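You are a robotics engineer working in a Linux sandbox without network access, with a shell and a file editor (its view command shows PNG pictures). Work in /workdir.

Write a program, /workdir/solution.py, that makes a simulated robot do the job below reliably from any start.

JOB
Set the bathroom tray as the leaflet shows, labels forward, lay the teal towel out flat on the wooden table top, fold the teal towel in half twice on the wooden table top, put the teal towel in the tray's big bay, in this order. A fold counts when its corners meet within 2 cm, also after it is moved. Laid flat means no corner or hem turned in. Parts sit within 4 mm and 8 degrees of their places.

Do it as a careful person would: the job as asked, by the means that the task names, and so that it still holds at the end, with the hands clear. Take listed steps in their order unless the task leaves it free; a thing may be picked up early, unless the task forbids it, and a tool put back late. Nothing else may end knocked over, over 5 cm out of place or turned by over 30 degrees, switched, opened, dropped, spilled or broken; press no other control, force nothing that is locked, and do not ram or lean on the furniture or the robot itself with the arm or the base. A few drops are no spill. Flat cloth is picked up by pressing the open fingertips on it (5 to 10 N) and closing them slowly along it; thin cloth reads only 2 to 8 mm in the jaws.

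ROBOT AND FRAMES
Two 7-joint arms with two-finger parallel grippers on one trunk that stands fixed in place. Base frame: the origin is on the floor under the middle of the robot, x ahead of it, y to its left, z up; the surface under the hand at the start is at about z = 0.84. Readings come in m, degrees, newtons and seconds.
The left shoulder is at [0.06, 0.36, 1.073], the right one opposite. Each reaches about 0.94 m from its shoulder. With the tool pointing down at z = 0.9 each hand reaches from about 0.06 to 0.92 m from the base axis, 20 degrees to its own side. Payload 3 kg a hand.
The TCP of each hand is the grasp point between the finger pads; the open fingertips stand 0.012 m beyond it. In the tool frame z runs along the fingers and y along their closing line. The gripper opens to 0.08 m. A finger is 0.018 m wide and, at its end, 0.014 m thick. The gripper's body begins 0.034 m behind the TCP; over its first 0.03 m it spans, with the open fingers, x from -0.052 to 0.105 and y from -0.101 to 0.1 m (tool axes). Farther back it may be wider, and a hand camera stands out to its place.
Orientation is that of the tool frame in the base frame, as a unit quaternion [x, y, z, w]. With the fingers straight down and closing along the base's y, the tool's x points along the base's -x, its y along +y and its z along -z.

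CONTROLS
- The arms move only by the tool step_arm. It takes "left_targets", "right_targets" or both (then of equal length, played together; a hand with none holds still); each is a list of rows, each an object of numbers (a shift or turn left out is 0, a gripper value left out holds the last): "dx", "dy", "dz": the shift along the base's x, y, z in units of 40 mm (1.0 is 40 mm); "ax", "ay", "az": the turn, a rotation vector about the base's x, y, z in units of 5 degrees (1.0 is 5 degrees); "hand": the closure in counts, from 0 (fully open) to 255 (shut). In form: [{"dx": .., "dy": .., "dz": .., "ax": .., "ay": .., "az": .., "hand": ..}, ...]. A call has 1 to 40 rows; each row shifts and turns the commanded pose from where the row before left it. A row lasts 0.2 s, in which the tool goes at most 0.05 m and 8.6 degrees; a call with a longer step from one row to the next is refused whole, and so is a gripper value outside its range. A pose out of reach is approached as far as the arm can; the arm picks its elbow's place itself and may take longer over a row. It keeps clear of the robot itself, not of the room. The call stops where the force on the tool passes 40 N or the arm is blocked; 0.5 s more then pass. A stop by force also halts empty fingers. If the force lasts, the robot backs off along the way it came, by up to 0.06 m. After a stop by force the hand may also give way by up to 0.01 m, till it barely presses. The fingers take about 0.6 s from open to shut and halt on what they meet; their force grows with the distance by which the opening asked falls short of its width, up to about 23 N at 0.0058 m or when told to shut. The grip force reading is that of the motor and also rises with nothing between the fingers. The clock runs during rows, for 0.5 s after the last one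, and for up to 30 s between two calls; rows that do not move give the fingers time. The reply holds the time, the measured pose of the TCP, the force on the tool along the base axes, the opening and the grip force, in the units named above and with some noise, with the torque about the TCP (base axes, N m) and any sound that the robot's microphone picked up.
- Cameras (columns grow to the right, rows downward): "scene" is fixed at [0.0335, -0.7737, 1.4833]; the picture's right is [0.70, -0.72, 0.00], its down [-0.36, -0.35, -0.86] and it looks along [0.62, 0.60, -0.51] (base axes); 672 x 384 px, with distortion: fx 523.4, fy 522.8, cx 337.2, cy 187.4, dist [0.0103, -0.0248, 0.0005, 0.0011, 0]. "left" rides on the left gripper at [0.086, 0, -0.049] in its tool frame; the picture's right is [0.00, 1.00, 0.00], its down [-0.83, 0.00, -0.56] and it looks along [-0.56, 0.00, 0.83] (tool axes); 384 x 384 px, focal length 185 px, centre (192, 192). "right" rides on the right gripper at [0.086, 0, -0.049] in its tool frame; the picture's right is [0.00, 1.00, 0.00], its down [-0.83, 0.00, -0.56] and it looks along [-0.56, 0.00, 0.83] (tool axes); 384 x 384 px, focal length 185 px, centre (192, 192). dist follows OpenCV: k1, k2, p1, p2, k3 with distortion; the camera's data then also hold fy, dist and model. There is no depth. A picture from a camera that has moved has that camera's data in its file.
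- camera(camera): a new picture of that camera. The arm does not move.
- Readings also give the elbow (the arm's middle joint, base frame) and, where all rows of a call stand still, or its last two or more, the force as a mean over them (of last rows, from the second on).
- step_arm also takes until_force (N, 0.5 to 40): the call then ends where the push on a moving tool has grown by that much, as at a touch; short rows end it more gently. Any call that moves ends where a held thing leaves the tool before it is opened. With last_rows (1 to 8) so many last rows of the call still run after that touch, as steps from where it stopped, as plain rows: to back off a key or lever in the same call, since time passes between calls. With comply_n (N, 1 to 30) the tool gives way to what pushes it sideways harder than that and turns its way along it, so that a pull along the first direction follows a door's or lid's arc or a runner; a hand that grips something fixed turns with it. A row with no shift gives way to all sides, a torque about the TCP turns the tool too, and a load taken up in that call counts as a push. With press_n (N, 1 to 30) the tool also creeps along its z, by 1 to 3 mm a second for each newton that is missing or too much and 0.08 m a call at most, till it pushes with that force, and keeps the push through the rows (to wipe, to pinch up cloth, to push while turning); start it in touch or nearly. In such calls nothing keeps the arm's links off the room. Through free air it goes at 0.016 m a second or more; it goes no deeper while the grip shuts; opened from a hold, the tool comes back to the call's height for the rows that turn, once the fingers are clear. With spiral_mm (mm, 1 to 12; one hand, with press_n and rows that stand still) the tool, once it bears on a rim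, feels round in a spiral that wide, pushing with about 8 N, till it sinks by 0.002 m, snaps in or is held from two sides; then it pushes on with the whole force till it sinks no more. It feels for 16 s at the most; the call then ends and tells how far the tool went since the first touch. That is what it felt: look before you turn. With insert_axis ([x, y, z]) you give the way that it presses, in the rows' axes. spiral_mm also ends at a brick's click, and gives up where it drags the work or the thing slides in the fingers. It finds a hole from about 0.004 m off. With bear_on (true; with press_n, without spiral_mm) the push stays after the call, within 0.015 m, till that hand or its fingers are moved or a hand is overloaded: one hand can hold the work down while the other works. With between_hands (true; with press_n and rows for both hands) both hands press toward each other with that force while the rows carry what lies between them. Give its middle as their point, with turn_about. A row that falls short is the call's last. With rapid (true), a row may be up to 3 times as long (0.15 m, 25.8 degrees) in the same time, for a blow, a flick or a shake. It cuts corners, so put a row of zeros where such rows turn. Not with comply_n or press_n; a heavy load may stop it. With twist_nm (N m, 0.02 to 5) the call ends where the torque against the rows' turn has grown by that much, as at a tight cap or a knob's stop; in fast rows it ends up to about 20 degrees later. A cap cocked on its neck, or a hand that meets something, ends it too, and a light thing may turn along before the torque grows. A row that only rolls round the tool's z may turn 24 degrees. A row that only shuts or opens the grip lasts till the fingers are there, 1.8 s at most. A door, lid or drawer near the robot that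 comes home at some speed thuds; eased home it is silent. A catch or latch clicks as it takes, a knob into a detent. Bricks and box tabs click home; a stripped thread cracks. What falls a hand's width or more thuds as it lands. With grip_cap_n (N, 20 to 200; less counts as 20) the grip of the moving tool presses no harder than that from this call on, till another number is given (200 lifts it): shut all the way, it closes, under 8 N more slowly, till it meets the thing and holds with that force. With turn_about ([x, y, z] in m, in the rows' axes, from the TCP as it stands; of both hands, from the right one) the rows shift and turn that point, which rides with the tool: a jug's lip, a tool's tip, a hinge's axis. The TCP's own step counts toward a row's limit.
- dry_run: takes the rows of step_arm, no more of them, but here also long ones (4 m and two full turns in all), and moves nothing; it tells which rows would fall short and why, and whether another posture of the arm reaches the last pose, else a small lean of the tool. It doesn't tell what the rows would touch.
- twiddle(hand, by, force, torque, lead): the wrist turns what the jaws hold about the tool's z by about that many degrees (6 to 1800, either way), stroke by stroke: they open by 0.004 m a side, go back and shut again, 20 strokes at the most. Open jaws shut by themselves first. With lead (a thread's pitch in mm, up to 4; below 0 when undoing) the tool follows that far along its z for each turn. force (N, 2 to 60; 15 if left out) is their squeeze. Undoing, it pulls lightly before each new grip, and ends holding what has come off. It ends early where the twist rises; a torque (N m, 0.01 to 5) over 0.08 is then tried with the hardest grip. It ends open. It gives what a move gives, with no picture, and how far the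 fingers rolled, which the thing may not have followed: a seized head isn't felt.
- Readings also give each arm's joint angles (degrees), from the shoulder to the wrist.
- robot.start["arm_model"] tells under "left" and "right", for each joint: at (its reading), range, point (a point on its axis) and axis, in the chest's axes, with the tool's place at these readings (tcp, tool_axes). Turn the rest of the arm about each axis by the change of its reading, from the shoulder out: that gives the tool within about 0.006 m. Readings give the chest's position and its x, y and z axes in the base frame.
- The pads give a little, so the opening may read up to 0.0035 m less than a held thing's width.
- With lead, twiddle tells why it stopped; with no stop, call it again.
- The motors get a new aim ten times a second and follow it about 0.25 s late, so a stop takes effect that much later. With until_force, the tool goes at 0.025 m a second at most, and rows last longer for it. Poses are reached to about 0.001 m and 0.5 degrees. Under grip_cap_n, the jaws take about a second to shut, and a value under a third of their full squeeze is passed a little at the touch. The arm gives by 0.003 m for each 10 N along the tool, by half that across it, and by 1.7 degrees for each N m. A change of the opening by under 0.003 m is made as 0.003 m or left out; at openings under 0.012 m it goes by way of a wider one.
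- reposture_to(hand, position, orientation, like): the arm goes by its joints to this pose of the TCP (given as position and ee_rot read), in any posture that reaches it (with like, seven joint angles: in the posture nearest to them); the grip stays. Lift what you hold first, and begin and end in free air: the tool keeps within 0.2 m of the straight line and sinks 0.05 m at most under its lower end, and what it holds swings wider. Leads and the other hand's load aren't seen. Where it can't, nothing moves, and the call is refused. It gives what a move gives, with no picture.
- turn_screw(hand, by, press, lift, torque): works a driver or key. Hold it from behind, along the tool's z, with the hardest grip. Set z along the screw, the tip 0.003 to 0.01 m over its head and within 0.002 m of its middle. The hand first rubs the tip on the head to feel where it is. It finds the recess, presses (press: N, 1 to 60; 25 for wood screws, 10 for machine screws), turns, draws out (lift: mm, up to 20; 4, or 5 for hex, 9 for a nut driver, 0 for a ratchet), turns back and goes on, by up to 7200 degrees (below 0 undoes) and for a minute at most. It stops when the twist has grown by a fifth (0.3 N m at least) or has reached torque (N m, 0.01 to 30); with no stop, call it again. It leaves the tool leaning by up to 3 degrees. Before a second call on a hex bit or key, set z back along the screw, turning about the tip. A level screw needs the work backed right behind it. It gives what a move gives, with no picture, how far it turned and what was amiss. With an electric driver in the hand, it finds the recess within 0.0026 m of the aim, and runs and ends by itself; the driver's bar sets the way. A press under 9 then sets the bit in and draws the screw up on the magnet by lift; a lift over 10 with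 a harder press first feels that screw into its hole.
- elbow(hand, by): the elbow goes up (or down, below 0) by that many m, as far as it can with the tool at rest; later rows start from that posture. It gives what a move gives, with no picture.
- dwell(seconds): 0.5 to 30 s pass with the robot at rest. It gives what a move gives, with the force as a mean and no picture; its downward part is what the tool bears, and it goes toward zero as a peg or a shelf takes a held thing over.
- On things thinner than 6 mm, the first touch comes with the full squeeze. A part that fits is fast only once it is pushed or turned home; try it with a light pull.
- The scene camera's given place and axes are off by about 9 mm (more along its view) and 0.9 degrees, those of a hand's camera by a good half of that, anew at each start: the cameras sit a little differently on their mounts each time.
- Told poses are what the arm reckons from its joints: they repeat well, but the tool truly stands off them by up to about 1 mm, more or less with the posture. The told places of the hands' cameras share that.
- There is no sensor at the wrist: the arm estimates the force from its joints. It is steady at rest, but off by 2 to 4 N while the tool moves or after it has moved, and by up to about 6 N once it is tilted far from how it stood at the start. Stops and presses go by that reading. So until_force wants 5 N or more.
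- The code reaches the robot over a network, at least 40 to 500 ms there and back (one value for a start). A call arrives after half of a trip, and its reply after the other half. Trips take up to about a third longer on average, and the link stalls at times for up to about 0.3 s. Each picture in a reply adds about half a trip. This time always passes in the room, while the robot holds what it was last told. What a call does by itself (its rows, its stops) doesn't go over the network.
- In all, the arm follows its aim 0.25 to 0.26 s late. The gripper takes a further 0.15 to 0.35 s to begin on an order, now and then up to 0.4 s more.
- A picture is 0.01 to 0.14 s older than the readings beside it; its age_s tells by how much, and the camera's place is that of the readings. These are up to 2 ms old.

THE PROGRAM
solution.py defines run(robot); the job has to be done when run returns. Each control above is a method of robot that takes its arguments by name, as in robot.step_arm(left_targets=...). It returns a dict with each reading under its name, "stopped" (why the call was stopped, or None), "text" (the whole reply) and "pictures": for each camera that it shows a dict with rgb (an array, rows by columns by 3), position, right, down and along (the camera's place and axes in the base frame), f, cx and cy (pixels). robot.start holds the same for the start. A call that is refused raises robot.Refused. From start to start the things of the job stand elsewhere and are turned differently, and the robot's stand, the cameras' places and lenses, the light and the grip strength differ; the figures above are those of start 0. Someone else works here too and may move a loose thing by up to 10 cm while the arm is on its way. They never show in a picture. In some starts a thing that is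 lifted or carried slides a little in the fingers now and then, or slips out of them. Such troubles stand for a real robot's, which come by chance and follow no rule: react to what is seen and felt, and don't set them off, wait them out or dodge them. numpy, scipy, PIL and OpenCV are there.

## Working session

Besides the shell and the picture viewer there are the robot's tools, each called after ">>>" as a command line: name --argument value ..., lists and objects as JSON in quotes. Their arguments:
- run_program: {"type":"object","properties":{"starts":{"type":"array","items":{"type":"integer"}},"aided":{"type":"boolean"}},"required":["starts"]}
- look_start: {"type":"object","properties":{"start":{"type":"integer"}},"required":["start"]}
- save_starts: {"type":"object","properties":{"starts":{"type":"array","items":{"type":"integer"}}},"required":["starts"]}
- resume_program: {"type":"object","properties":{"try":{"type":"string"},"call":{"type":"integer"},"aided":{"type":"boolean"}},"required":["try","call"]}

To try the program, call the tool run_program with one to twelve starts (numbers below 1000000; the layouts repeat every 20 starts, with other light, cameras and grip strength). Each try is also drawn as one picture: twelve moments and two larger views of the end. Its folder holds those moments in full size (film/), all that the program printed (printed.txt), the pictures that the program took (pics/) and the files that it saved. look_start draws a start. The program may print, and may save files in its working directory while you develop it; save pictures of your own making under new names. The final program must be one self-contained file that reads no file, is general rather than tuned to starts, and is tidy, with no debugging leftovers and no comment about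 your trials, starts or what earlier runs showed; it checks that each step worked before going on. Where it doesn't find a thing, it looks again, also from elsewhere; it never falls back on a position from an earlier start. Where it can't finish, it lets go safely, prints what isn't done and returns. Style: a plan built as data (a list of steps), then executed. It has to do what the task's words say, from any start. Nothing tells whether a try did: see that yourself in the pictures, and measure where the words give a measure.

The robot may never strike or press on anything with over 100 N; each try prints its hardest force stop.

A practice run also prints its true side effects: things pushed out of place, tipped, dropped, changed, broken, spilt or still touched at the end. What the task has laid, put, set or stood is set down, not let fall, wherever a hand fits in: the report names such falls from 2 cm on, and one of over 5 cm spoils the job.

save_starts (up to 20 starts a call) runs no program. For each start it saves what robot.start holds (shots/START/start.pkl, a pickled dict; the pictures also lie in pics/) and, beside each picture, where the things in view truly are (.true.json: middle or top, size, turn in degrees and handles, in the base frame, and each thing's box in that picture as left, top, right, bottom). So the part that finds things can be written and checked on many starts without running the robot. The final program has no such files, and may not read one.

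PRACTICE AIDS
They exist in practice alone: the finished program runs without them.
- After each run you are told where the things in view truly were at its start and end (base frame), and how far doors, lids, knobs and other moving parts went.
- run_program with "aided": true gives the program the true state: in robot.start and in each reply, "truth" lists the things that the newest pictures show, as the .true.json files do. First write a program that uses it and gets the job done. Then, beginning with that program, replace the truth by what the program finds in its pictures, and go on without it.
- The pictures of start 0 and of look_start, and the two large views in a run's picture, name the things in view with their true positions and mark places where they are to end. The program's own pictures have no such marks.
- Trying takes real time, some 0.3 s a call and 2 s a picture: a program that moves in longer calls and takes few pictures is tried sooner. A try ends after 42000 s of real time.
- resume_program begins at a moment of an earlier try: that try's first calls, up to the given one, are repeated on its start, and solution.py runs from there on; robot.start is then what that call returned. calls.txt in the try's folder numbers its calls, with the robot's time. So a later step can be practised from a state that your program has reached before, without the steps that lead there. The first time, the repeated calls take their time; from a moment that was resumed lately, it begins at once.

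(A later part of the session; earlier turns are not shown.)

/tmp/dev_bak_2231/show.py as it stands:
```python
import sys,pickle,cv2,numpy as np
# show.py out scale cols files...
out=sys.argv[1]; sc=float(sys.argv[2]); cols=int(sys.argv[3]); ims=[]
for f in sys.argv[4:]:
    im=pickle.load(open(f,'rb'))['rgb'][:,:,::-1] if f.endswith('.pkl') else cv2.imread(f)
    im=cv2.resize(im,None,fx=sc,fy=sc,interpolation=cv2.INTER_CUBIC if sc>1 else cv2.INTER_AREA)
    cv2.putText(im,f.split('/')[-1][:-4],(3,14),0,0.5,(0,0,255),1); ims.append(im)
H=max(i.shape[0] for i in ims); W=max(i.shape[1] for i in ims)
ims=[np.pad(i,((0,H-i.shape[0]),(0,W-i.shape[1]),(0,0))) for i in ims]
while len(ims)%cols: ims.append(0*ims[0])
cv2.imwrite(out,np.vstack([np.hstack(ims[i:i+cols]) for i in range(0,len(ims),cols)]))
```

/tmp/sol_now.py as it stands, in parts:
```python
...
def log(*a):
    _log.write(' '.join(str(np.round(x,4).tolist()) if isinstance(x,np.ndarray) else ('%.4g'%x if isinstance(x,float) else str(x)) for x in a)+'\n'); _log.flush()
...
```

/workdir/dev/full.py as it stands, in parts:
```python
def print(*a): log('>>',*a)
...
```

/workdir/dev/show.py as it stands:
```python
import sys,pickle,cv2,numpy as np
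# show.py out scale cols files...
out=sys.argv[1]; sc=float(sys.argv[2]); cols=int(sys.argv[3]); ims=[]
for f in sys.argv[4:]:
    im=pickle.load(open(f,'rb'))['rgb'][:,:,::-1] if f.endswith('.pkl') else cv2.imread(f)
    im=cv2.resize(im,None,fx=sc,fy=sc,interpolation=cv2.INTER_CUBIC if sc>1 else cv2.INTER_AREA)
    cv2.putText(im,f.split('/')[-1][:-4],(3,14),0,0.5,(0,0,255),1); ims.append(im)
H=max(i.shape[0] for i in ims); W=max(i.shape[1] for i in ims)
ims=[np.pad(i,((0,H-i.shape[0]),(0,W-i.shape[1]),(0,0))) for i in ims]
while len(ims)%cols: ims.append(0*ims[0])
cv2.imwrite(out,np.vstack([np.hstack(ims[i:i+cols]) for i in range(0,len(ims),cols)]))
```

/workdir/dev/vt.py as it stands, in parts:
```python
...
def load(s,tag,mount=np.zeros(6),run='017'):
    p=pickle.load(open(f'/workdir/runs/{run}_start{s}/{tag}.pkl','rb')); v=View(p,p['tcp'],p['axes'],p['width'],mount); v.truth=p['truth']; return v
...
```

```bash
cd /workdir; sed -n 260,545p dev/tray.py
```

```text
        finally:
            self.places = known | self.places
        self.unsure = {part for part, place in self.places.items() if is_askew(place)}

    # Planning

    def holds(self, hand, part, place, pitch, offsets, on_top=False):
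        """The holds on the part at this place, by their yaw against its turn; on its top, the fingers are shut."""
        under = [other for other, there in self.places.items() if np.linalg.norm(there[:2] - place[:2]) < 0.01]
        loose = [other for other in self.places if other not in (part, *under) and not self.is_on_strip(self.places[other])]
        fixed = self.blocks((part, *loose, *under), tray=not self.is_on_strip(place) or pitch != 0 or is_askew(place))
        points, found = hand_points(0.0) if on_top else hand_points(part.held, part.opening), {}
        z = place[2] + (part.top + FINGERTIP if on_top else part.grip)
        for offset in offsets:
            yaw = easy_yaw(hand, place, place[3] + offset)
            p = pose(place[:2] - 0.004 * int(pitch / 41) * towards(yaw), z, yaw, pitch * towards(yaw))
            if is_askew(place):
                p = leaned_with(hand, p, place)
            way = [p, (p + backed(p)) / 2, backed(p), shifted(p, dz=0.034)]
            if np.linalg.norm(p[4:]) > 72.0 or not all(reachable(hand, q) for q in way):
                continue
            sweep = np.vstack([q[:3] + points @ tool_axes(q).T for q in way])
            if sweep[:, 2].min() < self.ground(p) + 0.001:
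                continue
            rooms = {other: clearance(sweep, [part_block(other, self.places[other])]) for other in loose}
            blockers = [other for other in loose if rooms[other] < 0.004]
            room = min([clearance(sweep, fixed)] + [rooms[other] for other in loose if other not in blockers])
            if room >= 0.003:
                bend, turn = wrist_angles(hand, p)
                strain = abs(turn + 45.0) / 400 + max(abs(turn + 45.0) - 135.0, 0.0) / 20 + max(24.0 - bend, 0.0) / 12
                lean = np.linalg.norm(p[4:]) / 60 + 4.0 * abs(tool_axes(p)[2, 1])
                found[offset] = Hold(p, sweep, blockers, 4e4 * max(0.012 - room, 0.0) ** 2 + strain + lean)
        return found

    def plan(self, part, goal, hands, pitches=(0,), any_turn=False):
        """The best transfer of the part to the goal, or None."""
        place, options = self.places[part], []
        for (rank, hand), pitch in itertools.product(enumerate(hands), pitches):
            takes = self.holds(hand, part, place, pitch, part.offsets(15))
            puts = self.holds(hand, part, goal, pitch, part.offsets(15) if takes else ())
            for (offset, take), (other, put) in itertools.product(takes.items(), puts.items()):
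                turn = put.pose[3] - take.pose[3]
                cost = take.cost + put.cost + 1.0 * rank + 3.0 * len({*take.blockers, *put.blockers})
                cost += (abs(turn) + abs(take.pose[3] - self.arms.pose(hand)[3])) / 300
                if part.kind == "bottle":
                    cost += abs(abs(wrap(offset - 180)) - 45) / 120 + abs(wrap(other - offset)) / 10
                if any_turn or part.kind != "bottle" or other == offset:
                    options.append(Transfer(hand, part, goal if is_askew(place) else np.r_[goal[:3], place[3] + turn], take, put, cost))
        return min(options, key=lambda option: option.cost, default=None)

    def onward(self, part):
        """The transfer that takes the part toward its seat.

        The scale leaves no room over the far holes: a bottle goes into the near hole first, and on with the hand leaning."""
        if part.kind != "bottle":
            return self.plan(part, self.seat(part), ("right", "left"))
        place, near_hole = self.places[part], self.seat(PINK)
        pitches = (0, 25, 35, 40, 45, 50) if self.is_on_strip(place) else (0,)
        if self.is_on_strip(place) and abs(wrap(place[3] - near_hole[3])) < 20.0:
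            transfer = self.plan(part, self.seat(part), HANDS, pitches)
            if transfer:
                return transfer
        if any(other is not part and np.linalg.norm(there[:2] - near_hole[:2]) < 0.01 for other, there in self.places.items()):
            raise Setback(f"the {part.name} cannot be brought to its hole any more")
        return self.plan(part, near_hole, HANDS, pitches, any_turn=True)

    def aside(self, part, needs=()):
        """A transfer of the part to a spot in or beside the bay where it is clear of the first need, and of the others if it can be."""
        others = [part_block(other, there) for other, there in self.places.items() if other is not part]
        spots = []
        for x, y in itertools.product(np.linspace(-0.09, 0.09, 7), (-0.19, *np.linspace(-0.10, 0.01, 5))):
            spot = self.on_tray((x, y, TRAY_FLOOR * (y > -0.15), part.seat[3]))
            rooms = [min(clearance(hold.sweep, [part_block(part, spot)]) for hold in (need.take, need.put)) for need in needs]
            elbow_room = clearance(placed(solid((part.outline, 0.01), (part.outline / 3, 0.01)), spot), others)
            if all(room >= 0.012 for room in rooms[:1]) and elbow_room >= 0.008:
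                cost = 2.0 * sum(room < 0.012 for room in rooms) + 2.5 * (y < -0.15) - 80 * elbow_room
                spots.append((cost + 4 * np.linalg.norm(spot[:2] - self.places[part][:2]), x, y, spot))
        hands = sorted(HANDS, key=lambda hand: hand != self.busy)
        pitches, count = (RIGHTING_PITCHES, 10) if is_askew(self.places[part]) else ((0,), 6)
        options = [(cost + transfer.cost, k, transfer) for k, (cost, _, _, spot) in enumerate(sorted(spots)[:count])
                   if (transfer := self.plan(part, spot, hands, pitches, any_turn=True))]
        return min(options)[2] if options else None

    def lay_out(self, part):
        """A transfer of a tall part that has tipped to the open table, where it lies with room to be stood up, or None."""
        others, options = self.blocks([part]), []
        for x, angle in itertools.product((-0.05, 0.0, 0.05) if part.is_tall else (), (0.0, 180.0)):
            foot = np.r_[(x, -0.205) + part.height / 2 * towards(angle), part.size[0] / 2, angle]
            goal = np.r_[self.on_tray(foot), 90.0 * towards(self.tray[3] + angle)]
            if clearance(np.vstack(part.solids(goal)), others) >= 0.012:
                options.append(self.plan(part, goal, HANDS, (-90, -70, 70, 90), any_turn=True))
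        return min(filter(None, options), key=lambda option: option.cost, default=None)

    def slide(self, part):
        """A slide under shut fingertips that frees a flat or tipped part from beside a wall, or None."""
        place, options, blocks = self.places[part], [], self.blocks([part])
        if part.is_tall and not is_askew(place):
            return None
        hand = min(HANDS, key=lambda hand: hand != self.busy)
        body = placed(solid(*((part.outline, z) for z in np.linspace(0.002, min(part.height, 0.075), 5))), place)
        rise = part.size[0] / 2 if part.is_tall else part.top - part.height / 2
        under_tips = np.r_[placed(np.array([[0.0, 0.0, part.height / 2]]), place)[0] + (0.0, 0.0, rise - part.top), place[3]]
        takes = self.holds(hand, part, under_tips, 0, range(0, 360, 30), on_top=True)
        for distance, angle in itertools.product((0.015, 0.03, 0.045), range(0, 360, 45)):
            shift = np.r_[distance * towards(self.tray[3] + angle), 0.0, 0.0]
            if clearance(body + shift[:3] / 2, blocks) < 0.001 or clearance(body + shift[:3], blocks) < 0.002:
                continue
            goal = np.r_[place[:4] + shift, place[4:]] if part.is_tall else np.r_[place[:2] + shift[:2], self.ground(place), place[3]]
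            gain = min((grip.burden + 20 * distance for pitch in ((-90, 90) if part.is_tall else (0,))
                        for grip in self.holds(hand, part, goal, pitch, part.offsets(180 if part.is_tall else 45)).values()),
                       default=30.0 - 100 * distance)
            for offset, put in self.holds(hand, part, under_tips + shift, 0, takes, on_top=True).items():
                options.append(Transfer(hand, part, goal, takes[offset], put, takes[offset].burden + put.burden + gain, slides=True))
        return min(options, key=lambda option: option.cost, default=None)

    def unblocked(self, transfer, later):
        """The transfer, or the one that first takes out of its way what is in it; None if that cannot be done."""
        for _ in range(3):
            if transfer is None or not transfer.blockers:
                return transfer
            blocker = transfer.blockers[0]
            transfer = self.aside(blocker, [transfer, *later]) or self.slide(blocker)
        return None

    def next_transfer(self, part):
        """What to move next so that the part gets into its seat: what has tipped, the part itself, or what is in the way."""
        tipped = [other for other in PARTS if is_askew(self.places[other])]
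        later = [transfer for other in (DISH, SOAP)
                 if not (other in (part, *tipped) or self.is_seated(other)) and (transfer := self.onward(other))]
        part, means = (tipped[0], (self.aside, self.lay_out, self.slide)) if tipped else (part, (self.onward, self.aside, self.slide))
        for plan in means:
            if transfer := self.unblocked(plan(part), later):
                return transfer
        raise Setback(f"no grip on the {part.name} was found")

    def way(self, transfer, take, put):
        """The poses by which the part, held at the first pose, comes to just over the second, or None."""
        part, place = transfer.part, self.places[transfer.part]
        start, over = (shifted(p, *(placed(np.array([[0.0, 0.0, part.sink * self.is_on_strip(at)]]), at)[0] - at[:3] + (0.0, 0.0, CARRY_GAP)))
                       for p, at in ((take, place), (put, transfer.goal)))
        if self.is_on_strip(place) and self.is_on_strip(transfer.goal):
            return [start, over]
        load = placed(solid(*((part.outline[::2], z) for z in (0.0, min(part.height, 0.07)))), place) - take[:3]
        stops = np.array([self.on_tray((x, y, 0.0, 0.0))[:2] for x in np.linspace(-0.135, 0.135, 7) for y in (0.08, 0.02, -0.045, -0.11)])
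        points, blocks = np.vstack([hand_points(part.held), load @ tool_axes(take)]), self.blocks([part])
        if is_askew(place):
            load, blocks = None, [*blocks, block(self.on_tray((0.0, 0.0, -0.1, 0.0)), (2.0, 2.0, 0.1 + TRAY_FLOOR))]
        way = route(transfer.hand, start, shifted(over, dz=0.004), points, blocks, load, stops)
        return way and [start, *way, over]

    # Doing

    def approach(self, wanted):
        """Brings a hand over what is to be moved next and makes sure of its place from there."""
        transfer, surveyed = self.next_transfer(wanted), False
        for _ in range(6):
            hand, part = transfer.hand, transfer.part
            if hand not in self.eyes.mounts:
                self.view_tray(hand)
            self.use(hand)
            self.go(hand, backed(transfer.take.pose), part.opening)
            if is_askew(self.places[part]):
                return transfer
            lost = not (self.confirm(hand, part) or surveyed)
            if lost:
                surveyed = True
                self.survey()
            before, transfer = transfer, self.next_transfer(wanted)
            change = transfer.take.pose - before.take.pose
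            if not lost and (transfer.hand, transfer.part) == (hand, part) and np.linalg.norm(change[:3]) < 0.012 and np.abs(change[3:]).max() < 35:
                return transfer
        raise Setback(f"the place of the {wanted.name} stays in doubt")

    def take(self, transfer):
        hand, part, at = transfer.hand, transfer.part, transfer.take.pose
        self.arms.move({hand: [backed(at, 0.04), backed(at, 0.028)]}, step=0.03)
        if self.arms.touch({hand: at}, 8):
            raise Setback(f"the fingers met something at the {part.name}")
        self.arms.grip([hand], [(part.opening + 2 * part.held) / 3, 0.0])
        if abs(self.arms.width(hand) - part.held) > 0.005:
            raise Setback(f"the {part.name} is not in the fingers")

    def carry(self, transfer):
        """Takes the part to just over its goal and returns the pose at which it will stand there."""
        hand, part, held_at = transfer.hand, transfer.part, self.arms.pose(transfer.hand)
        error = held_at - transfer.take.pose
        put = shifted(transfer.put.pose, *(error[:2] @ towards(held_at[3]) * towards(transfer.put.pose[3])), error[2])
        way = self.way(transfer, held_at, put)
        if way is None:
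            raise Setback(f"the {part.name} has no free way")
        self.way_back = [held_at, *way]
        self.arms.move({hand: way}, step=0.03, rest=1)
        self.arms.check(hand, way[-1])
        return put

    def drag(self, transfer):
        """Slides the part along under the shut fingertips."""
        hand, at = transfer.hand, transfer.take.pose
        self.arms.move({hand: shifted(at, dz=0.016)}, step=0.03, opening=0.0, rest=2)
        self.arms.touch({hand: shifted(at, dz=-0.005)}, 6)
        self.arms.move({hand: self.arms.pose(hand) + transfer.put.pose - at}, step=0.005, press_n=6)
        self.places[transfer.part] = transfer.goal
        self.arms.move({hand: backed(transfer.put.pose)}, step=0.03)
        self.arms.grip([hand], transfer.part.opening)

    def lower(self, hand, put, start):
        """Lowers the part from so high over the pose till it touches, and tells how high that was."""
        here = self.arms.pose(hand)
        self.arms.move({hand: [shifted(here, dz=put[2] + start - here[2]), shifted(put, dz=start)]}, step=0.012)
        self.arms.touch({hand: shifted(put, dz=-0.002)}, 6)
        return self.arms.pose(hand)[2] - put[2]

    def set_down(self, transfer, put):
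        """Sets the part down. Where it meets the rim of its seat, it is tried a little to each side in turn."""
        hand, part = transfer.hand, transfer.part
        sink = part.sink * self.is_on_strip(transfer.goal)
        heights, nudges = [self.lower(hand, put, sink + CARRY_GAP)], iter(NUDGES)
        start = heights[0] + 0.004 + sink * (sink < 0.015)
        while sink and min(heights) > 0.6 * sink and np.ptp(heights) < 0.6 * sink:
            nudge = next(nudges, None)
            if nudge is None:
                raise Setback(f"the {part.name} does not go into its place")
            heights.append(self.lower(hand, shifted(put, *nudge), start))
        if heights[-1] > heights[0]:
            self.lower(hand, put, start)
        self.arms.grip([hand], [part.held + 0.004, part.opening])
        self.places[part], self.way_back = transfer.goal, []
        self.arms.move({hand: backed(self.arms.pose(hand))}, step=0.03, rest=1)

    def inspect(self, hand, part):
        """Tells whether the part is found where it was set down."""
        place, views = self.places[part], []
        if part.kind != "bottle" or not self.is_on_strip(place):
            return self.confirm(hand, part)
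        self.use("left")
        for yaw, z in sorted(LABEL_VIEWS, key=lambda view: abs(view[0] - self.arms.pose("left")[3])):
            yaw += self.tray[3]
            self.go("left", in_reach("left", pose(place[:2] - 0.05 * towards(yaw), z, yaw)), 0.08)
            views.append(self.eyes.look("left"))
        return self.locate(views, part, place)

    def let_go(self):
        """After a setback: puts back what the hand still holds and draws the hand clear."""
        hand, way, self.way_back = self.busy, self.way_back, []
        if way and self.arms.width(hand) > 0.015:
            nearest = np.argmin([self.arms.miss(hand, p)[0] for p in way[1:]]) + 1
            self.arms.move({hand: way[nearest:0:-1]}, step=0.02)
            self.arms.touch({hand: way[0]}, 6)
        self.arms.grip([hand], min(max(self.arms.width(hand) + 0.012, 0.036), 0.08))
        if self.arms.pose(hand)[2] < 0.99:
            self.arms.move({hand: backed(self.arms.pose(hand))}, step=0.02, rest=1)

    def recover(self):
        self.let_go()
        self.survey()

    def set(self, part):
        """Sets the part into its seat."""
        for _ in range(8):
            if self.is_seated(part, closely=True):
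                return
            transfer = self.approach(part)
            all_upright = not self.unsure
            self.unsure.add(transfer.part)
            if transfer.slides:
                self.drag(transfer)
            else:
                self.take(transfer)
                self.set_down(transfer, self.carry(transfer))
            if all_upright and self.inspect(transfer.hand, transfer.part):
                self.unsure.clear()
            else:
                self.survey()

    def check(self, parts):
        """Looks the tray over, sets again what has left its seat and parks the hands."""
        self.survey()
        for part in parts:
            if not self.is_seated(part):
                self.set(part)
        if "right" not in self.eyes.mounts:
            self.view_tray("right")
        self.park()
        self.checked = all(map(self.is_seated, parts))
```

```bash
cd /workdir; grep -vE "JOINTS|^tray |straighten|took|RAISE|landed" runs/037_start627/log.txt | awk '/set the pink|done: set the body/{f=1} f' | cut -c1-210 | head -70; cat dev/dbgt.py
```

```text
>> done: set the pink bottle
 p25 loc mug (-1 0 0)
t189 TRANSFER left mug cost 0.0 yaw -75->-75 lean 0 to (90 10 6)
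 p26 loc mug (-1 0 0)
 p27 loc soap dish (-1 1 0) 0
t211 TRANSFER right soap dish cost 2.2 yaw -10->90 lean 0 to (-104 99 22)
>> setback: set the soap dish: the soap dish does not go into its place
   at [340, 500, 1179, -10, 0, 0] [453, 58, 889, 90, 0, 0] 0.0798 0.0458
 p32 loc orange bottle (1 2 0) 2
 p32 loc green bottle (-1 1 0) 4
 p32 loc pink bottle (-2 1 0) 1
 p32 loc mug (0 1 0)
 p32 loc soap (0 0 0) 0
 p32 loc mug cover (0 0 0)
 p32 loc soap dish (0 1 0) -0
 p33 loc soap dish (-1 1 0) -0
t312 TRANSFER right soap dish cost 2.6 yaw -10->90 lean 0 to (-104 99 22)
   NOTE ['stopped in row 5 (right hand): the force on the tool passed its limit at 40 N (the readings are from after the stop); the commanded pose is now the measured one'] w 0.0798 0.0458
>> setback: set the soap dish: the soap dish does not go into its place
   at [339, 502, 1180, -10, 0, 0] [453, 56, 889, 90, 0, 0] 0.0798 0.0458
 p38 loc orange bottle (1 2 0) -0
 p38 loc green bottle (-1 1 0) 3
 p38 loc pink bottle (-2 1 0) 1
 p38 loc mug (0 1 0)
 p38 loc soap (0 0 0) 0
 p38 loc mug cover (0 0 0)
 p38 loc soap dish (0 1 0) 0
 p39 loc soap dish (-1 1 0) -0
t413 TRANSFER right soap dish cost 2.9 yaw -11->90 lean 0 to (-104 99 22)
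 p40 loc soap dish (-1 2 0) 0
>> done: set the soap dish
 p41 loc soap (-1 2 0) -0
t433 TRANSFER right soap cost 1.0 yaw 78->90 lean 0 to (-104 99 33)
 p42 loc soap (-1 1 0) 0
>> done: set the soap
 p43 loc mug (-1 4 0)
t450 TRANSFER right mug cost 0.2 yaw 75->45 lean 0 to (-28 98 6)
 p44 loc mug (-1 3 0)
>> done: set the mug
 p45 loc mug cover (0 1 0)
t475 TRANSFER right mug cover cost 0.6 yaw 60->60 lean 0 to (-79 -89 6)
 p46 loc mug cover (0 2 0)
 p47 loc mug cover (0 2 0)
t486 TRANSFER right mug cover cost 0.5 yaw 45->45 lean 0 to (-28 98 76)
 p48 loc mug cover (-1 2 1)
>> done: set the mug cover
 p52 loc orange bottle (1 2 0) 1
 p52 loc green bottle (-1 1 0) 4
 p52 loc pink bottle (-1 1 0) -1
 p52 loc soap (1 -1 0) 0
 p52 loc mug cover (1 0 1)
CHECK t523/2802 (1 2 0) 2 (-1 1 0) 1 (-1 1 0) -1 (0 1 0) (0 1 0) 0 (-1 1 0) -1 (0 0 1)
>> done: check the tray
 p53 look t525 (641 -348 843) (567 -422 843) (389 -402 843) (569 -599 843) 0.35
    quad (394 -399) (507 -564) (668 -444) (653 -329) sides (200 201 116 269) bow 59 area 381 True front 0.371 side -0.188
  p54 tip (0 2) true(-2 5)
  p55 tip (2 0) true(0 2)
  pinch [406, -421, 858, -76, 6, -21] [557, -574, 857, 148, -15, 10]
  held 0.0048 0.0046 pinch t540
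DRAG_OPEN
  held 0.0044 0.0044 carry t544
  held 0.0044 0.0044 carry t546
  held 0.0044 0.0044 carry t551
  p56 corner right (20 -7) flaw 0.6 true(0 2)
  p57 tip (1 -1) true(1 1)
  pinch [592, -249, 855, 1, 0, 0]
   NOTE ['stopped in row 4 (right hand): the held thing left the tool; the commanded pose is now the measured one'] w 0.0044 0.0111
>> setback: lay the towel flat: stopped in row 4 (right hand): the held thing left the tool; the commanded pose is now the measured one
   at [277, -238, 865, -88, 0, -15] [593, -250, 857, 0, 0, 0] 0.0044 0.0111
LET_GO
NM=dict(zip(PARTS,['shampoo refill','shower gel refill','body lotion refill','tooth mug','lemon soap','china soap dish','mug cover']))
_look=Eyes.look
def _dlook(s,hand):
    a=s.arms; p=a.call('camera',camera=hand)['pictures'][hand]; NP[0]+=1
    pickle.dump(dict(p,hand=hand,tcp=np.array(a.now[hand+'_position']),axes=a.axes(hand),width=a.width(hand),truth=dict(TR),mount=s.mounts.get(hand,np.zeros(6)),caller=traceback.extract_stack()[-2].name),open('p%03d.pkl'%NP[0],'wb'))
    return View(p,a.now[hand+'_position'],a.axes(hand),a.width(hand),s.mounts.get(hand,np.zeros(6)))
Eyes.look=_dlook
def tplace(part):
    t=TR.get(NM[part])
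    if t is None: return np.full(4,np.nan)
    return np.r_[t['centre'][:2],t['centre'][2]-part.height/2,t['yaw']-90*(part.kind=='bottle')]
def terr(part,p):
    if is_askew(p):
        t=TR.get(NM[part],{}); return 'ASKEW %.0f to %.0f true %s err %s'%(np.linalg.norm(p[4:]),heading(-p[4:]),t.get('tilt'),mm(placed(np.array([[0,0,part.height/2]]),p)[0]-t.get('centre',0)))
    e=p-tplace(part)
    if np.isnan(e[0]): return ''
    return mm(e[:3])+(' %.0f'%wrap(e[3],360 if part.kind=='bottle' else 180) if part.kind in('bottle','bar') else '')+(' TILT%s'%TR[NM[part]]['tilt'] if TR[NM[part]].get('tilt') else '')
def wrapm(cls,name,after=None,before=None):
    f=getattr(cls,name)
    def g(s,*a,**k):
        if before: before(s,*a,**k)
        r=f(s,*a,**k)
        if after: after(s,r,*a,**k)
        return r
    setattr(cls,name,g)
wrapm(TraySetter,'adopt',lambda s,r,views,part,*a: log(' p%d loc'%NP[0],part.name,terr(part,s.places[part]) if r else 'NOT FOUND'))
wrapm(TraySetter,'view_tray',lambda s,r,h: log('tray',h,s.tray,s.eyes.mounts[h]))
wrapm(TraySetter,'approach',lambda s,t,w: log('t%.0f'%s.arms.now['time'],'TRANSFER',t.hand,t.part.name,'cost %.1f'%t.cost,'yaw %.0f->%.0f lean %.0f'%(t.take.pose[3],t.put.pose[3],np.linalg.norm(t.take.pose[4:]))+(' then %.0f'%np.linalg.norm(t.put.pose[4:]) if is_askew(s.places[t.part]) else ''),'to',mm(local(t.goal[:3],s.tray)[0])))
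wrapm(TraySetter,'take',lambda s,r,t: log('  took w',s.arms.width(t.hand),np.round((s.arms.pose(t.hand)-t.take.pose)*[1e3,1e3,1e3,1,1,1],1)))
0 and wrapm(TraySetter,'follow_tray',lambda s,r,v: log('  follow',np.round((s.tray-s._t)*[1e3,1e3,1e3,1],1)),lambda s,v: setattr(s,'_t',s.tray))
wrapm(TraySetter,'lower',lambda s,r,hand,put,st: log('  landed',np.round((put-s._put)[:2]*1e3,1),np.round(r*1e3,1)))
wrapm(TraySetter,'carry',lambda s,r,t: setattr(s,'_put',r))
wrapm(Arms,'straighten',lambda s,r,h,p: s._j!=s.now[h+'_joint angles'] and log('  straighten',h,s._j,s.now[h+'_joint angles']),lambda s,h,p: setattr(s,'_j',s.now[h+'_joint angles']))
```

```bash
cd /workdir; awk '/t211 TRANSFER/{f=1} /done: set the soap dish/{f=0} f' runs/037_start627/log.txt | grep -E "landed|took|TRANSFER|^tray|NOTE" | cut -c1-150 | sed 's/  landed//' | tr '\n' ';' ; echo; grep -E "^tray" runs/037_start627/log.txt | head -3; grep -n "DISH =\|SOAP =\|MUG =\|COVER =\|ORANGE =" -A1 dev/find.py | cut -c1-220; sed -n '/^class Part/,/^ORANGE/p' dev/find.py | head -60
```

```text
t211 TRANSFER right soap dish cost 2.2 yaw -10->90 lean 0 to (-104 99 22);  took w 0.0458 [0.5, -0.3, 0.2, 0.0, 0.2, -0.1]; [0.0, 0.0] 5.2; [2.3, 0.0] 5.7; [1.1, 2.0] 5.7; [-1.1, 2.0] 5.6; [-2.3, 0.0] 5.6; [-1.1, -2.0] 4.7; [1.1, -2.0] 5.4; [3.5, 2.0] 5.4; [0.0, 4.0] 5.3; [-3.5, 2.0] 5.4; [-3.5, -2.0] 5.2; [0.0, -4.0] 5.4; [3.5, -2.0] 5.5; [4.8, 0.0] 5.1; [2.4, 4.2] 5.4; [-2.4, 4.2] 5.3; [-4.8, 0.0] 5.3; [-2.4, -4.2] 5.3; [2.4, -4.2] 5.3;tray left [0.5541, -0.038, 0.84, 0.0201] [-0.0036, 0.0, -0.0085, -0.0118, 0.0039, -0.0069];t312 TRANSFER right soap dish cost 2.6 yaw -10->90 lean 0 to (-104 99 22);  took w 0.0458 [-0.5, -0.2, 0.5, -0.2, 0.1, 0.2]; [0.0, 0.0] 5.4; [2.3, 0.0] 5.4; [1.1, 2.0] 5.3; [-1.1, 2.0] 5.3; [-2.3, 0.0] 5.6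; [-1.1, -2.0] 5.3; [1.1, -2.0] 5.4; [3.5, 2.0] 5.5; [0.0, 4.0] 5.5; [-3.5, 2.0] 5.1; [-3.5, -2.0] 5; [0.0, -4.0] 5; [3.5, -2.0] 5.5; [4.8, 0.0] 5.2; [2.4, 4.2] 5.1; [-2.4, 4.2] 5; [-4.8, 0.0] 5;   NOTE ['stopped in row 5 (right hand): the force on the tool passed its limit at 40 N (the readings are from after the stop); the commanded pose is ; [-2.4, -4.2] 5; [2.4, -4.2] 5.1;tray left [0.5541, -0.038, 0.84, 0.0201] [-0.0036, 0.0, -0.0085, -0.0118, 0.0039, -0.0069];t413 TRANSFER right soap dish cost 2.9 yaw -11->90 lean 0 to (-104 99 22);  took w 0.0458 [-0.3, -0.4, -0.7, -0.1, 0.1, 0.1]; [0.0, 0.0] 0;
tray left [0.5549, -0.0399, 0.84, 0.0958] [-0.0036, 0.0, -0.0085, -0.0118, 0.0039, -0.0069]
tray right [0.5541, -0.038, 0.84, 0.0201] [-0.0034, -0.002, -0.0015, 0.0135, -0.0018, 0.011]
tray left [0.5541, -0.038, 0.84, 0.0201] [-0.0036, 0.0, -0.0085, -0.0118, 0.0039, -0.0069]
104:DISH = Part("soap dish", "bar", "white", (0.072, 0.046, 0.020), 0.020, 0.0212, (-0.1038, STRIP_Y, 0.0225, 90.0), 0.005)
105:SOAP = Part("soap", "bar", "yellow", (0.052, 0.030, 0.020), 0.0178, 0.0232, (-0.1038, STRIP_Y, 0.033, 90.0), 0.0095)
106:MUG = Part("mug", "cup", "blue", (0.054, 0.054, 0.082), 0.082, 0.076, (HOLES[3][0], STRIP_Y, TRAY_FLOOR, 0.0), 0.0215)
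107:COVER = Part("mug cover", "lid", "white", (0.060, 0.060, 0.016), 0.016, 0.016, (HOLES[3][0], STRIP_Y, 0.076, 0.0), 0.012)
108-PARTS = (ORANGE, GREEN, PINK, MUG, SOAP, DISH, COVER)
class Part:
    """A part of the set. A bottle's turn is the way that its label faces."""
    name: str
    kind: str
    colour: str
    size: tuple  # length, width and height
    face: float  # the height at which its top edge shows
    grip: float  # the height of the TCP over its foot when it is held
    seat: tuple  # its place in the tray's frame, as the leaflet shows it
    sink: float  # how deep it goes into its seat

    @property
    def outline(self):
        return disc(self.size[0] / 2) if self.kind != "bar" else slab(*self.size[:2], 0.007)

    @property
    def height(self):
        return self.size[2]

    @property
    def is_tall(self):
        return self.height > 0.05

    @property
    def top(self):
        """The height of the middle of its upper side."""
        return 0.0105 if self is DISH else self.height

    @property
    def held(self):
        """Its width between the fingers."""
        return 0.022 if self.kind == "bottle" else self.size[1]

    @property
    def opening(self):
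        return self.held + (0.018 if self.is_tall else 0.014)

    def offsets(self, step):
        """The yaws against its turn at which the fingers can close on it."""
        return range(0, 360, 180 if self.kind == "bar" else step)

    def solids(self, place, lowest=0.0):
        levels = [((self.outline, lowest), (self.outline, self.height))]
        if self.kind == "bottle":
            levels = [((self.outline, lowest), (self.outline, 0.071), (CAP, 0.077)), ((CAP, 0.077), (CAP, self.face))]
        return [placed(solid(*level), place) for level in levels]

    def marks(self, view, place, hidden):
        """Points on those of the part's edges that show well in this view, and their normals in the picture."""
        def ring(outline, z):
            return view.outline([placed(solid((outline, z)), place)], 2.5)

        def only(mark, keep):
            return mark[0][keep], mark[1][keep]

        tops = {"bottle": CAP, "cup": disc(0.0232), "bar": slab(self.size[0] - 0.0012, self.size[1] - 0.001, 0.007)}
        marks = [ring(tops.get(self.kind, self.outline), self.face)]
        if self.kind in ("bottle", "cup"):
            wall = view.outline(self.solids(place), 2.5)
            marks.append(only(wall, np.abs(local(wall[0], place)[:, 2] - 0.0595) < 0.0345))
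```

```bash
cd /workdir; for f in runs/0{23,24,25,26,27,30,33,34,35,36,37}_start*/log.txt; do [ -f $f ] && awk -v n=$f '/TRANSFER/{d=($0~/soap dish.*to \(-10/); if(d){printf "\n%s %s: ",n,$3}} d&&/landed/{printf "%s ",$NF}' $f; done | sed 's/runs.//;s/.log.txt//' | cut -c1-170
```

```text
023_start300 right: True True True True True True True 
023_start313 right: True True False 
023_start401 right: True True True True 
023_start406 right: True True False 
023_start408 right: True 
023_start414 right: True True True True True True True True True 
023_start414 right: True True True True True True True True True 
023_start414 right: True True True True True True True True True 
023_start416 right: True True True True True True True True True 
023_start416 right: True True True 
023_start418 right: True True True True True True True True True 
030_start510 right: 5.2 4.9 5.4 5.3 5.2 4.2 5 5.1 4.2 5.6 5 4.9 5 4.9 4.8 4.9 4.6 4.5 4.8 
030_start510 right: -0.6 
030_start514 right: 4.9 5.2 5.3 5.3 5.4 -0.7 
030_start516 right: 7.5 13.4 7.5 
035_start608 right: -0.1 
035_start616 right: -0.5 
037_start621 right: 5.7 11.7 5.6 
037_start627 right: 5.2 5.7 5.7 5.6 5.6 4.7 5.4 5.4 5.3 5.4 5.2 5.4 5.5 5.1 5.4 5.3 5.3 5.3 5.3 
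037_start627 right: 5.4 5.4 5.3 5.3 5.6 5.3 5.4 5.5 5.5 5.1 5 5 5.5 5.2 5.1 5 5 5 5.1 
037_start627 right: 0 
037_start628 right: 5.4 5.2 5.4 5.4 -0.5 
037_start636 right: -0.3 
```

```bash
cd /workdir; python3 - <<'E'
import pickle,numpy as np
for n in (27,33,39,40):
    p=pickle.load(open('runs/037_start627/p%03d.pkl'%n,'rb')); t=p['truth']
    print(n,t['china soap dish']['centre'],t['china soap dish']['yaw'],t['wooden bathroom tray']['centre'],t['wooden bathroom tray']['yaw'])
import glob,re
for f in sorted(glob.glob('runs/03[057]_start*/log.txt')):
    L=open(f).read().split('\n'); tr=[l for l in L if l.startswith('tray ')]
    ps=sorted(glob.glob(f.replace('log.txt','p0*.pkl')))
    if len(tr)<2: continue
    t=pickle.load(open(ps[3],'rb'))['truth'].get('wooden bathroom tray')
    if not t: continue
    o=[]
    for h in ('left','right'):
        l=next((l for l in tr if l.split()[1]==h),None)
        if l: v=np.array(eval(re.findall(r'\[[^\]]*\]',l)[0])); o+=[h,np.round((v[:2]-t['centre'][:2])*1e3,1),round(v[3],2)]
    print(f[5:17],*o)
E
```

```text
27 [0.555, -0.131, 0.856] -10.0 [0.555, -0.039, 0.855] -90.0
33 [0.555, -0.131, 0.856] -10.0 [0.555, -0.039, 0.855] -90.0
39 [0.556, -0.132, 0.856] -11.0 [0.555, -0.039, 0.855] -90.0
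40 [0.451, 0.059, 0.872] 91.0 [0.555, -0.039, 0.855] -90.0
030_start507 left [1.  0.2] -0.13 right [0.2 0.4] -0.03
030_start510 left [ 0.7 -1.2] 0.28 right [0.6 0.1] 0.19
030_start514 left [ 1.5 -0.9] -0.33 right [-0.5 -0.8] 0.02
030_start516 left [ 0.5 -0.8] -0.45 right [0.5 1.2] 0.12
035_start603 left [ 0.3 -1.3] -0.02 right [1.4 0.3] 0.07
035_start607 left [ 0.1 -1.7] -0.01 right [ 1.8 -1.8] 0.16
035_start608 left [0.2 0.9] 0.18 right [-1.4  0.8] 0.18
035_start616 left [-0.3  0.9] 0.18 right [0.1 0.5] 0.04
037_start621 left [-1.7 -0.3] 0.17 right [-0.7 -0.8] -0.03
037_start627 left [-0.1  0.1] 0.1 right [-0.9  2. ] 0.02
037_start628 left [-0.1 -1.1] 0.02 right [1.1 0.4] 0.16
037_start636 left [-0.5 -0.5] -0.3 right [ 0.3 -0.5] 0.2
```

```bash
cd /workdir; for f in runs/0{30,35,37}_start*/log.txt; do awk -v n=$f 'function out(){ if(k>1) printf "%s %s %s n=%d first %s last %s\n",n,h,p,k,f,l; else if(k==1) one++; k=0} /TRANSFER/{out(); h=$3; p=$4 $5; if($0!~/to \(-?[0-9]+ 9[89]/) p="bay"} /landed/{k++; l=$2 $3 " " $4; if(k==1) f=$4} END{out(); print n,"single",one}' $f; done | sed 's/runs.//;s/.log.txt//' | cut -c1-170
```

```text
030_start507 single 2
030_start510 right soapdish n=19 first 5.2 last [2.4,-4.2] 4.8
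030_start510 single 11
030_start514 right soapdish n=6 first 4.9 last [-1.1,-2.0] -0.7
030_start514 right mugcover n=2 first 11.1 last [2.3,0.0] -1.1
030_start514 single 9
030_start516 right soapdish n=3 first 7.5 last [0.0,0.0] 7.5
030_start516 single 11
035_start603 single 3
035_start607 single 3
035_start608 single 12
035_start616 single 8
037_start621 left orangebottle n=2 first 25.7 last [2.3,0.0] 3.8
037_start621 right soapdish n=3 first 5.7 last [0.0,0.0] 5.6
037_start621 single 10
037_start627 right soapdish n=19 first 5.2 last [2.4,-4.2] 5.3
037_start627 right soapdish n=19 first 5.4 last [2.4,-4.2] 5.1
037_start627 right mugcost n=3 first 15.4 last [1.1,2.0] -0.2
037_start627 single 10
037_start628 right soapdish n=5 first 5.4 last [-2.3,0.0] -0.5
037_start628 single 12
037_start636 single 11
```

```bash
cd /workdir; grep -vE "JOINTS|^tray |straighten| loc .*\)( -?[0-9]+)?$|took" runs/037_start621/log.txt | head -32 | cut -c1-200
```

```text
>> done: find the tray and its parts
t19 TRANSFER left orange bottle cost 1.4 yaw -204->45 lean 0 to (26 98 6)
   NOTE ['stopped in row 4 (left hand): the held thing left the tool; the commanded pose is now the measured one'] w 0 0.0799
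   RAISE ['set:1384', 'carry:1307', 'move:175', 'play:192']
>> setback: set the orange bottle: stopped in row 4 (left hand): the held thing left the tool; the commanded pose is now the measured one
   at [513, -158, 1016, -204, 0, 0] [340, -500, 1180, 10, 0, 0] 0 0.0799
t45 TRANSFER left orange bottle cost 1.4 yaw -196->45 lean 0 to (26 98 6)
  landed [0.0, 0.0] 25.7
  landed [2.3, 0.0] 3.8
t79 TRANSFER left pink bottle cost 0.8 yaw -91->45 lean 0 to (60 -100 6)
  landed [0.0, 0.0] -0.3
t105 TRANSFER left mug cost 0.2 yaw -45->-45 lean 0 to (60 -190 0)
  landed [0.0, 0.0] 0
 p21 loc orange bottle NOT FOUND
t158 TRANSFER left green bottle cost 1.4 yaw -145->-240 lean 0 to (-90 -190 0)
  landed [0.0, 0.0] -0.3
 p28 loc orange bottle NOT FOUND
 p33 loc orange bottle NOT FOUND
t206 TRANSFER right orange bottle cost 3.7 yaw 79->75 lean 50 to (110 98 6)
  landed [0.0, 0.0] 0.2
>> done: set the orange bottle
t232 TRANSFER left green bottle cost 0.6 yaw -13->-15 lean 0 to (26 98 6)
  landed [0.0, 0.0] -0.2
t256 TRANSFER left green bottle cost 2.0 yaw 20->15 lean 25 to (68 98 6)
   NOTE ['stopped in row 4 (left hand): the held thing left the tool; the commanded pose is now the measured one'] w 0 0.0799
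   RAISE ['set:1384', 'carry:1307', 'move:175', 'play:192']
>> setback: set the green bottle: stopped in row 4 (left hand): the held thing left the tool; the commanded pose is now the measured one
   at [503, 108, 973, 17, 23, 8] [340, -499, 1180, 10, 0, 0] 0 0.0799
t287 TRANSFER left green bottle cost 2.0 yaw 21->15 lean 25 to (68 98 6)
  landed [0.0, 0.0] -0.2
>> done: set the green bottle
t309 TRANSFER left pink bottle cost 0.6 yaw -17->-15 lean 0 to (26 98 6)
```

```bash
cd /workdir; sed -n 1,75p runs/037_start621/log.txt | grep -vE "JOINTS|^tray |straighten|took|RAISE|NOTE" | awk '/t45 TRANSFER/{f=1} /t206/{f=0} f' | grep -E "orange|TRANSFER|landed" | cut -c1-120; python3 dev/show.py v/a.png 1.1 3 runs/037_start621/p0{14,15,21,28,33,34}.pkl; python3 - <<'E'
import pickle
for n in (14,15,21,28,33,34):
    p=pickle.load(open('/workdir/runs/037_start621/p%03d.pkl'%n,'rb')); print(n,p['caller'],p['hand'],p['truth']['shampoo refill']['centre'],p['truth']['shampoo refill'].get('tilt'))
E
```

```text
t45 TRANSFER left orange bottle cost 1.4 yaw -196->45 lean 0 to (26 98 6)
  landed [0.0, 0.0] 25.7
  landed [2.3, 0.0] 3.8
 p13 loc orange bottle (-2 1 0) -0
t79 TRANSFER left pink bottle cost 0.8 yaw -91->45 lean 0 to (60 -100 6)
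  landed [0.0, 0.0] -0.3
t105 TRANSFER left mug cost 0.2 yaw -45->-45 lean 0 to (60 -190 0)
  landed [0.0, 0.0] 0
 p21 loc orange bottle NOT FOUND
 p25 loc orange bottle (-1 1 0) 3
t158 TRANSFER left green bottle cost 1.4 yaw -145->-240 lean 0 to (-90 -190 0)
  landed [0.0, 0.0] -0.3
 p28 loc orange bottle NOT FOUND
 p32 loc orange bottle (-1 1 0) 4
 p33 loc orange bottle NOT FOUND
14 confirm left [0.481, 0.107, 0.894] 0
15 confirm left [0.481, 0.107, 0.894] 0
21 confirm right [0.481, 0.107, 0.894] 0
28 confirm right [0.481, 0.107, 0.894] 0
33 confirm right [0.481, 0.107, 0.894] 0
34 inspect left [0.565, 0.107, 0.894] 0
```

View /workdir/v/a.png

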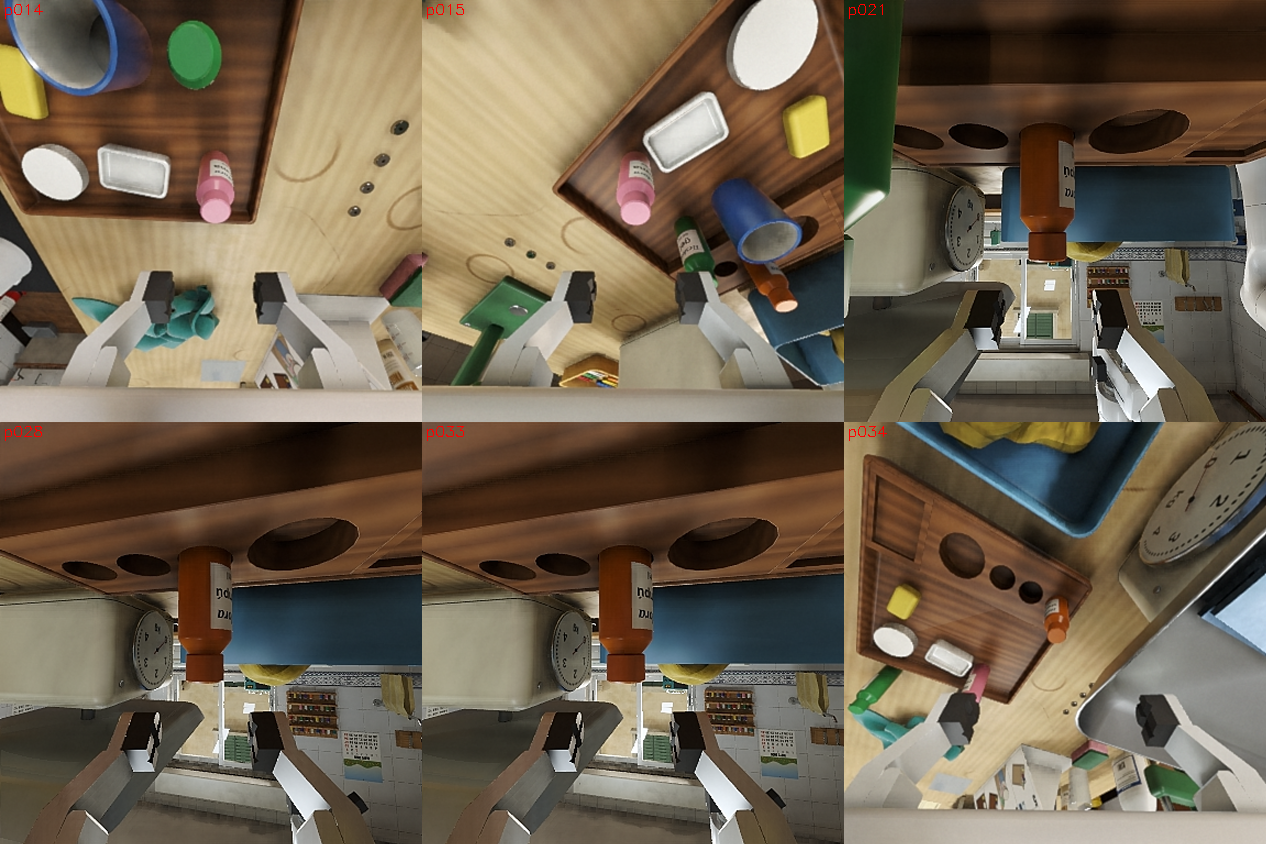

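```bash
cd /workdir; awk '/setback: fold the towel again/{f=1} f' runs/037_start636/log.txt | grep -vE "RAISE|quad|straighten|carry t" | cut -c1-170 | head -60; echo ======; awk '/setback: lay the towel flat/{f=1} f' runs/037_start627/log.txt | grep -vE "RAISE|quad|straighten|carry t" | cut -c1-170 | head -50
```

```text
>> setback: fold the towel again: it did not come out right
   at [340, 500, 1180, -10, 0, 0] [600, -547, 1160, 0, -34, 0] 0.08 0.08
LET_GO
 p56 look t457 (597 -633 852) (592 -625 845) (610 -595 859) (602 -626 854) 0.28
   NOTE ['left hand out of reach, approached as far as the arm can: row 12 (row 12: joint 3, 5 at its end (1 is at the shoulder); short by 0.022 m and 3.0 degrees)'] w 0.
>> setback: lay the towel flat: the left hand fell short of its goal
   at [453, -420, 1037, -86, 31, -79] [462, -612, 1028, 87, 1, 18] 0.047 0.047
LET_GO
 p58 look t469 (597 -633 852) (592 -625 845) (610 -595 859) (602 -626 854) 0.28
   NOTE ['stopped in row 15 (left hand): the force on the tool passed its limit at 40 N (the readings are from after the stop); the commanded pose is now the measured one
>> setback: lay the towel flat: stopped in row 15 (left hand): the force on the tool passed its limit at 40 N (the readings are from after the stop); the commanded pose i
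   at [455, -442, 940, -90, 31, -80] [463, -610, 933, 87, 1, 18] 0.047 0.047
LET_GO
 p60 look t488 (597 -633 852) (592 -625 845) (610 -595 859) (602 -626 854) 0.28
TOW
  pinch [594, -607, 855, 72, 0, 0]
  held 0.0035 pinch t501
TRAIL
 p61 look t516 (550 -285 843) (524 -256 843) (444 -661 845) (425 -677 843) 0.52
  p62 tip (0 -8) true(-112 25)
  p63 tip (6 12) true(-124 48)
  pinch [414, -265, 855, -109, 0, 0] [322, -604, 855, 73, 0, 0]
  held 0.0061 0.0042 pinch t536
HANG_AND_LAY
  stretch True 0.3635
 p64 look t554 (434 -252 852) (507 -220 847) (545 -621 843) (527 -644 843) 0.42
  p65 tip (1 -1) true(1 0)
  p66 tip (-2 0) true(0 -3)
  pinch [455, -274, 855, -74, 0, 0] [536, -618, 855, 99, 0, 0]
  held 0.0038 0 pinch t572
>> setback: lay the towel flat: the right hand does not hold all that it should of the towel
   at [455, -274, 855, -74, 0, 0] [536, -618, 859, 99, 0, 0] 0.0038 0
LET_GO
 p69 look t581 (437 -250 854) (526 -216 850) (563 -621 843) (546 -642 843) 0.42
>> not done: lay the towel flat, fold the towel once, fold the towel again, put the towel in the bay
END real 4174
======
>> setback: lay the towel flat: stopped in row 4 (right hand): the held thing left the tool; the commanded pose is now the measured one
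   at [277, -238, 865, -88, 0, -15] [593, -250, 857, 0, 0, 0] 0.0044 0.0111
LET_GO
TRAIL
 p59 look t584 (643 -481 844) (514 -668 876) (516 -271 843) (438 -384 843) 0.49
  p60 tip (9 -1) true(0 -1)
  p61 tip (2 1) true(-1 1)
  pinch [489, -283, 855, -4, 0, 0] [616, -480, 857, 150, -16, 9]
  held 0.0071 0.0046 pinch t601
DRAG_OPEN
>> setback: lay the towel flat: the towel was not found
   at [254, -260, 864, 2, 0, -15] [574, -318, 1050, 45, 0, 0] 0.005 0.08
LET_GO
TRAIL
   NOTE ['left hand out of reach, approached as far as the arm can: row 18 (row 18: the arm is stretched; short by 0.006 m and 1.0 degrees)'] w 0.005 0.05
 p64 look t636 (503 -492 843) (647 -329 842) (525 -284 843) (598 -313 843) 0.25
TOW
  pinch [540, -307, 855, 91, 0, 0]
  held 0.0061 pinch t649
TRAIL
 p65 look t662 (551 -304 843) (438 -463 845) (477 -639 848) (472 -532 853) 0.37
  p66 tip (1 3) true(44 28)
  p67 tip (1 1) true(2 2)
  pinch [596, -301, 858, -55, 13, -16] [464, -450, 857, 54, 10, 15]
  held 0.0063 0.0046 pinch t679
DRAG_OPEN
  p68 corner right (-45 -63) flaw 1.4 true(69 93)
  p69 tip (7 -1) true(77 92)
  pinch [511, -310, 855, 11, 0, 0]
  held 0.0065 pinch t705
HANG_AND_LAY
  stretch True 0.367
 p70 look t727 (689 -203 843) (457 -268 844) (602 -648 843) (637 -507 847) 0.59
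  p71 tip (0 -1) true(-1 0)
  p72 tip (0 0) true(0 2)
  pinch [477, -288, 855, -70, 0, 0] [604, -616, 855, 112, 0, 0]
  held 0.005 0.0073 pinch t744
HANG_AND_LAY
Traceback (most recent call last):
  File "solution.py", line 2106, in run
    try: _run(robot)
         ~~~~^^^^^^^
  File "solution.py", line 1980, in run
    undone = execute(make_plan(setter, TowelFolder(arms, eyes, setter)))
  File "solution.py", line 1962, in execute
    plan[index].do()
    ~~~~~~~~~~~~~~^^
  File "solution.py", line 1856, in lay_flat
    self.hang_and_lay()
    ~~~~~~~~~~~~~~~~~^^
```

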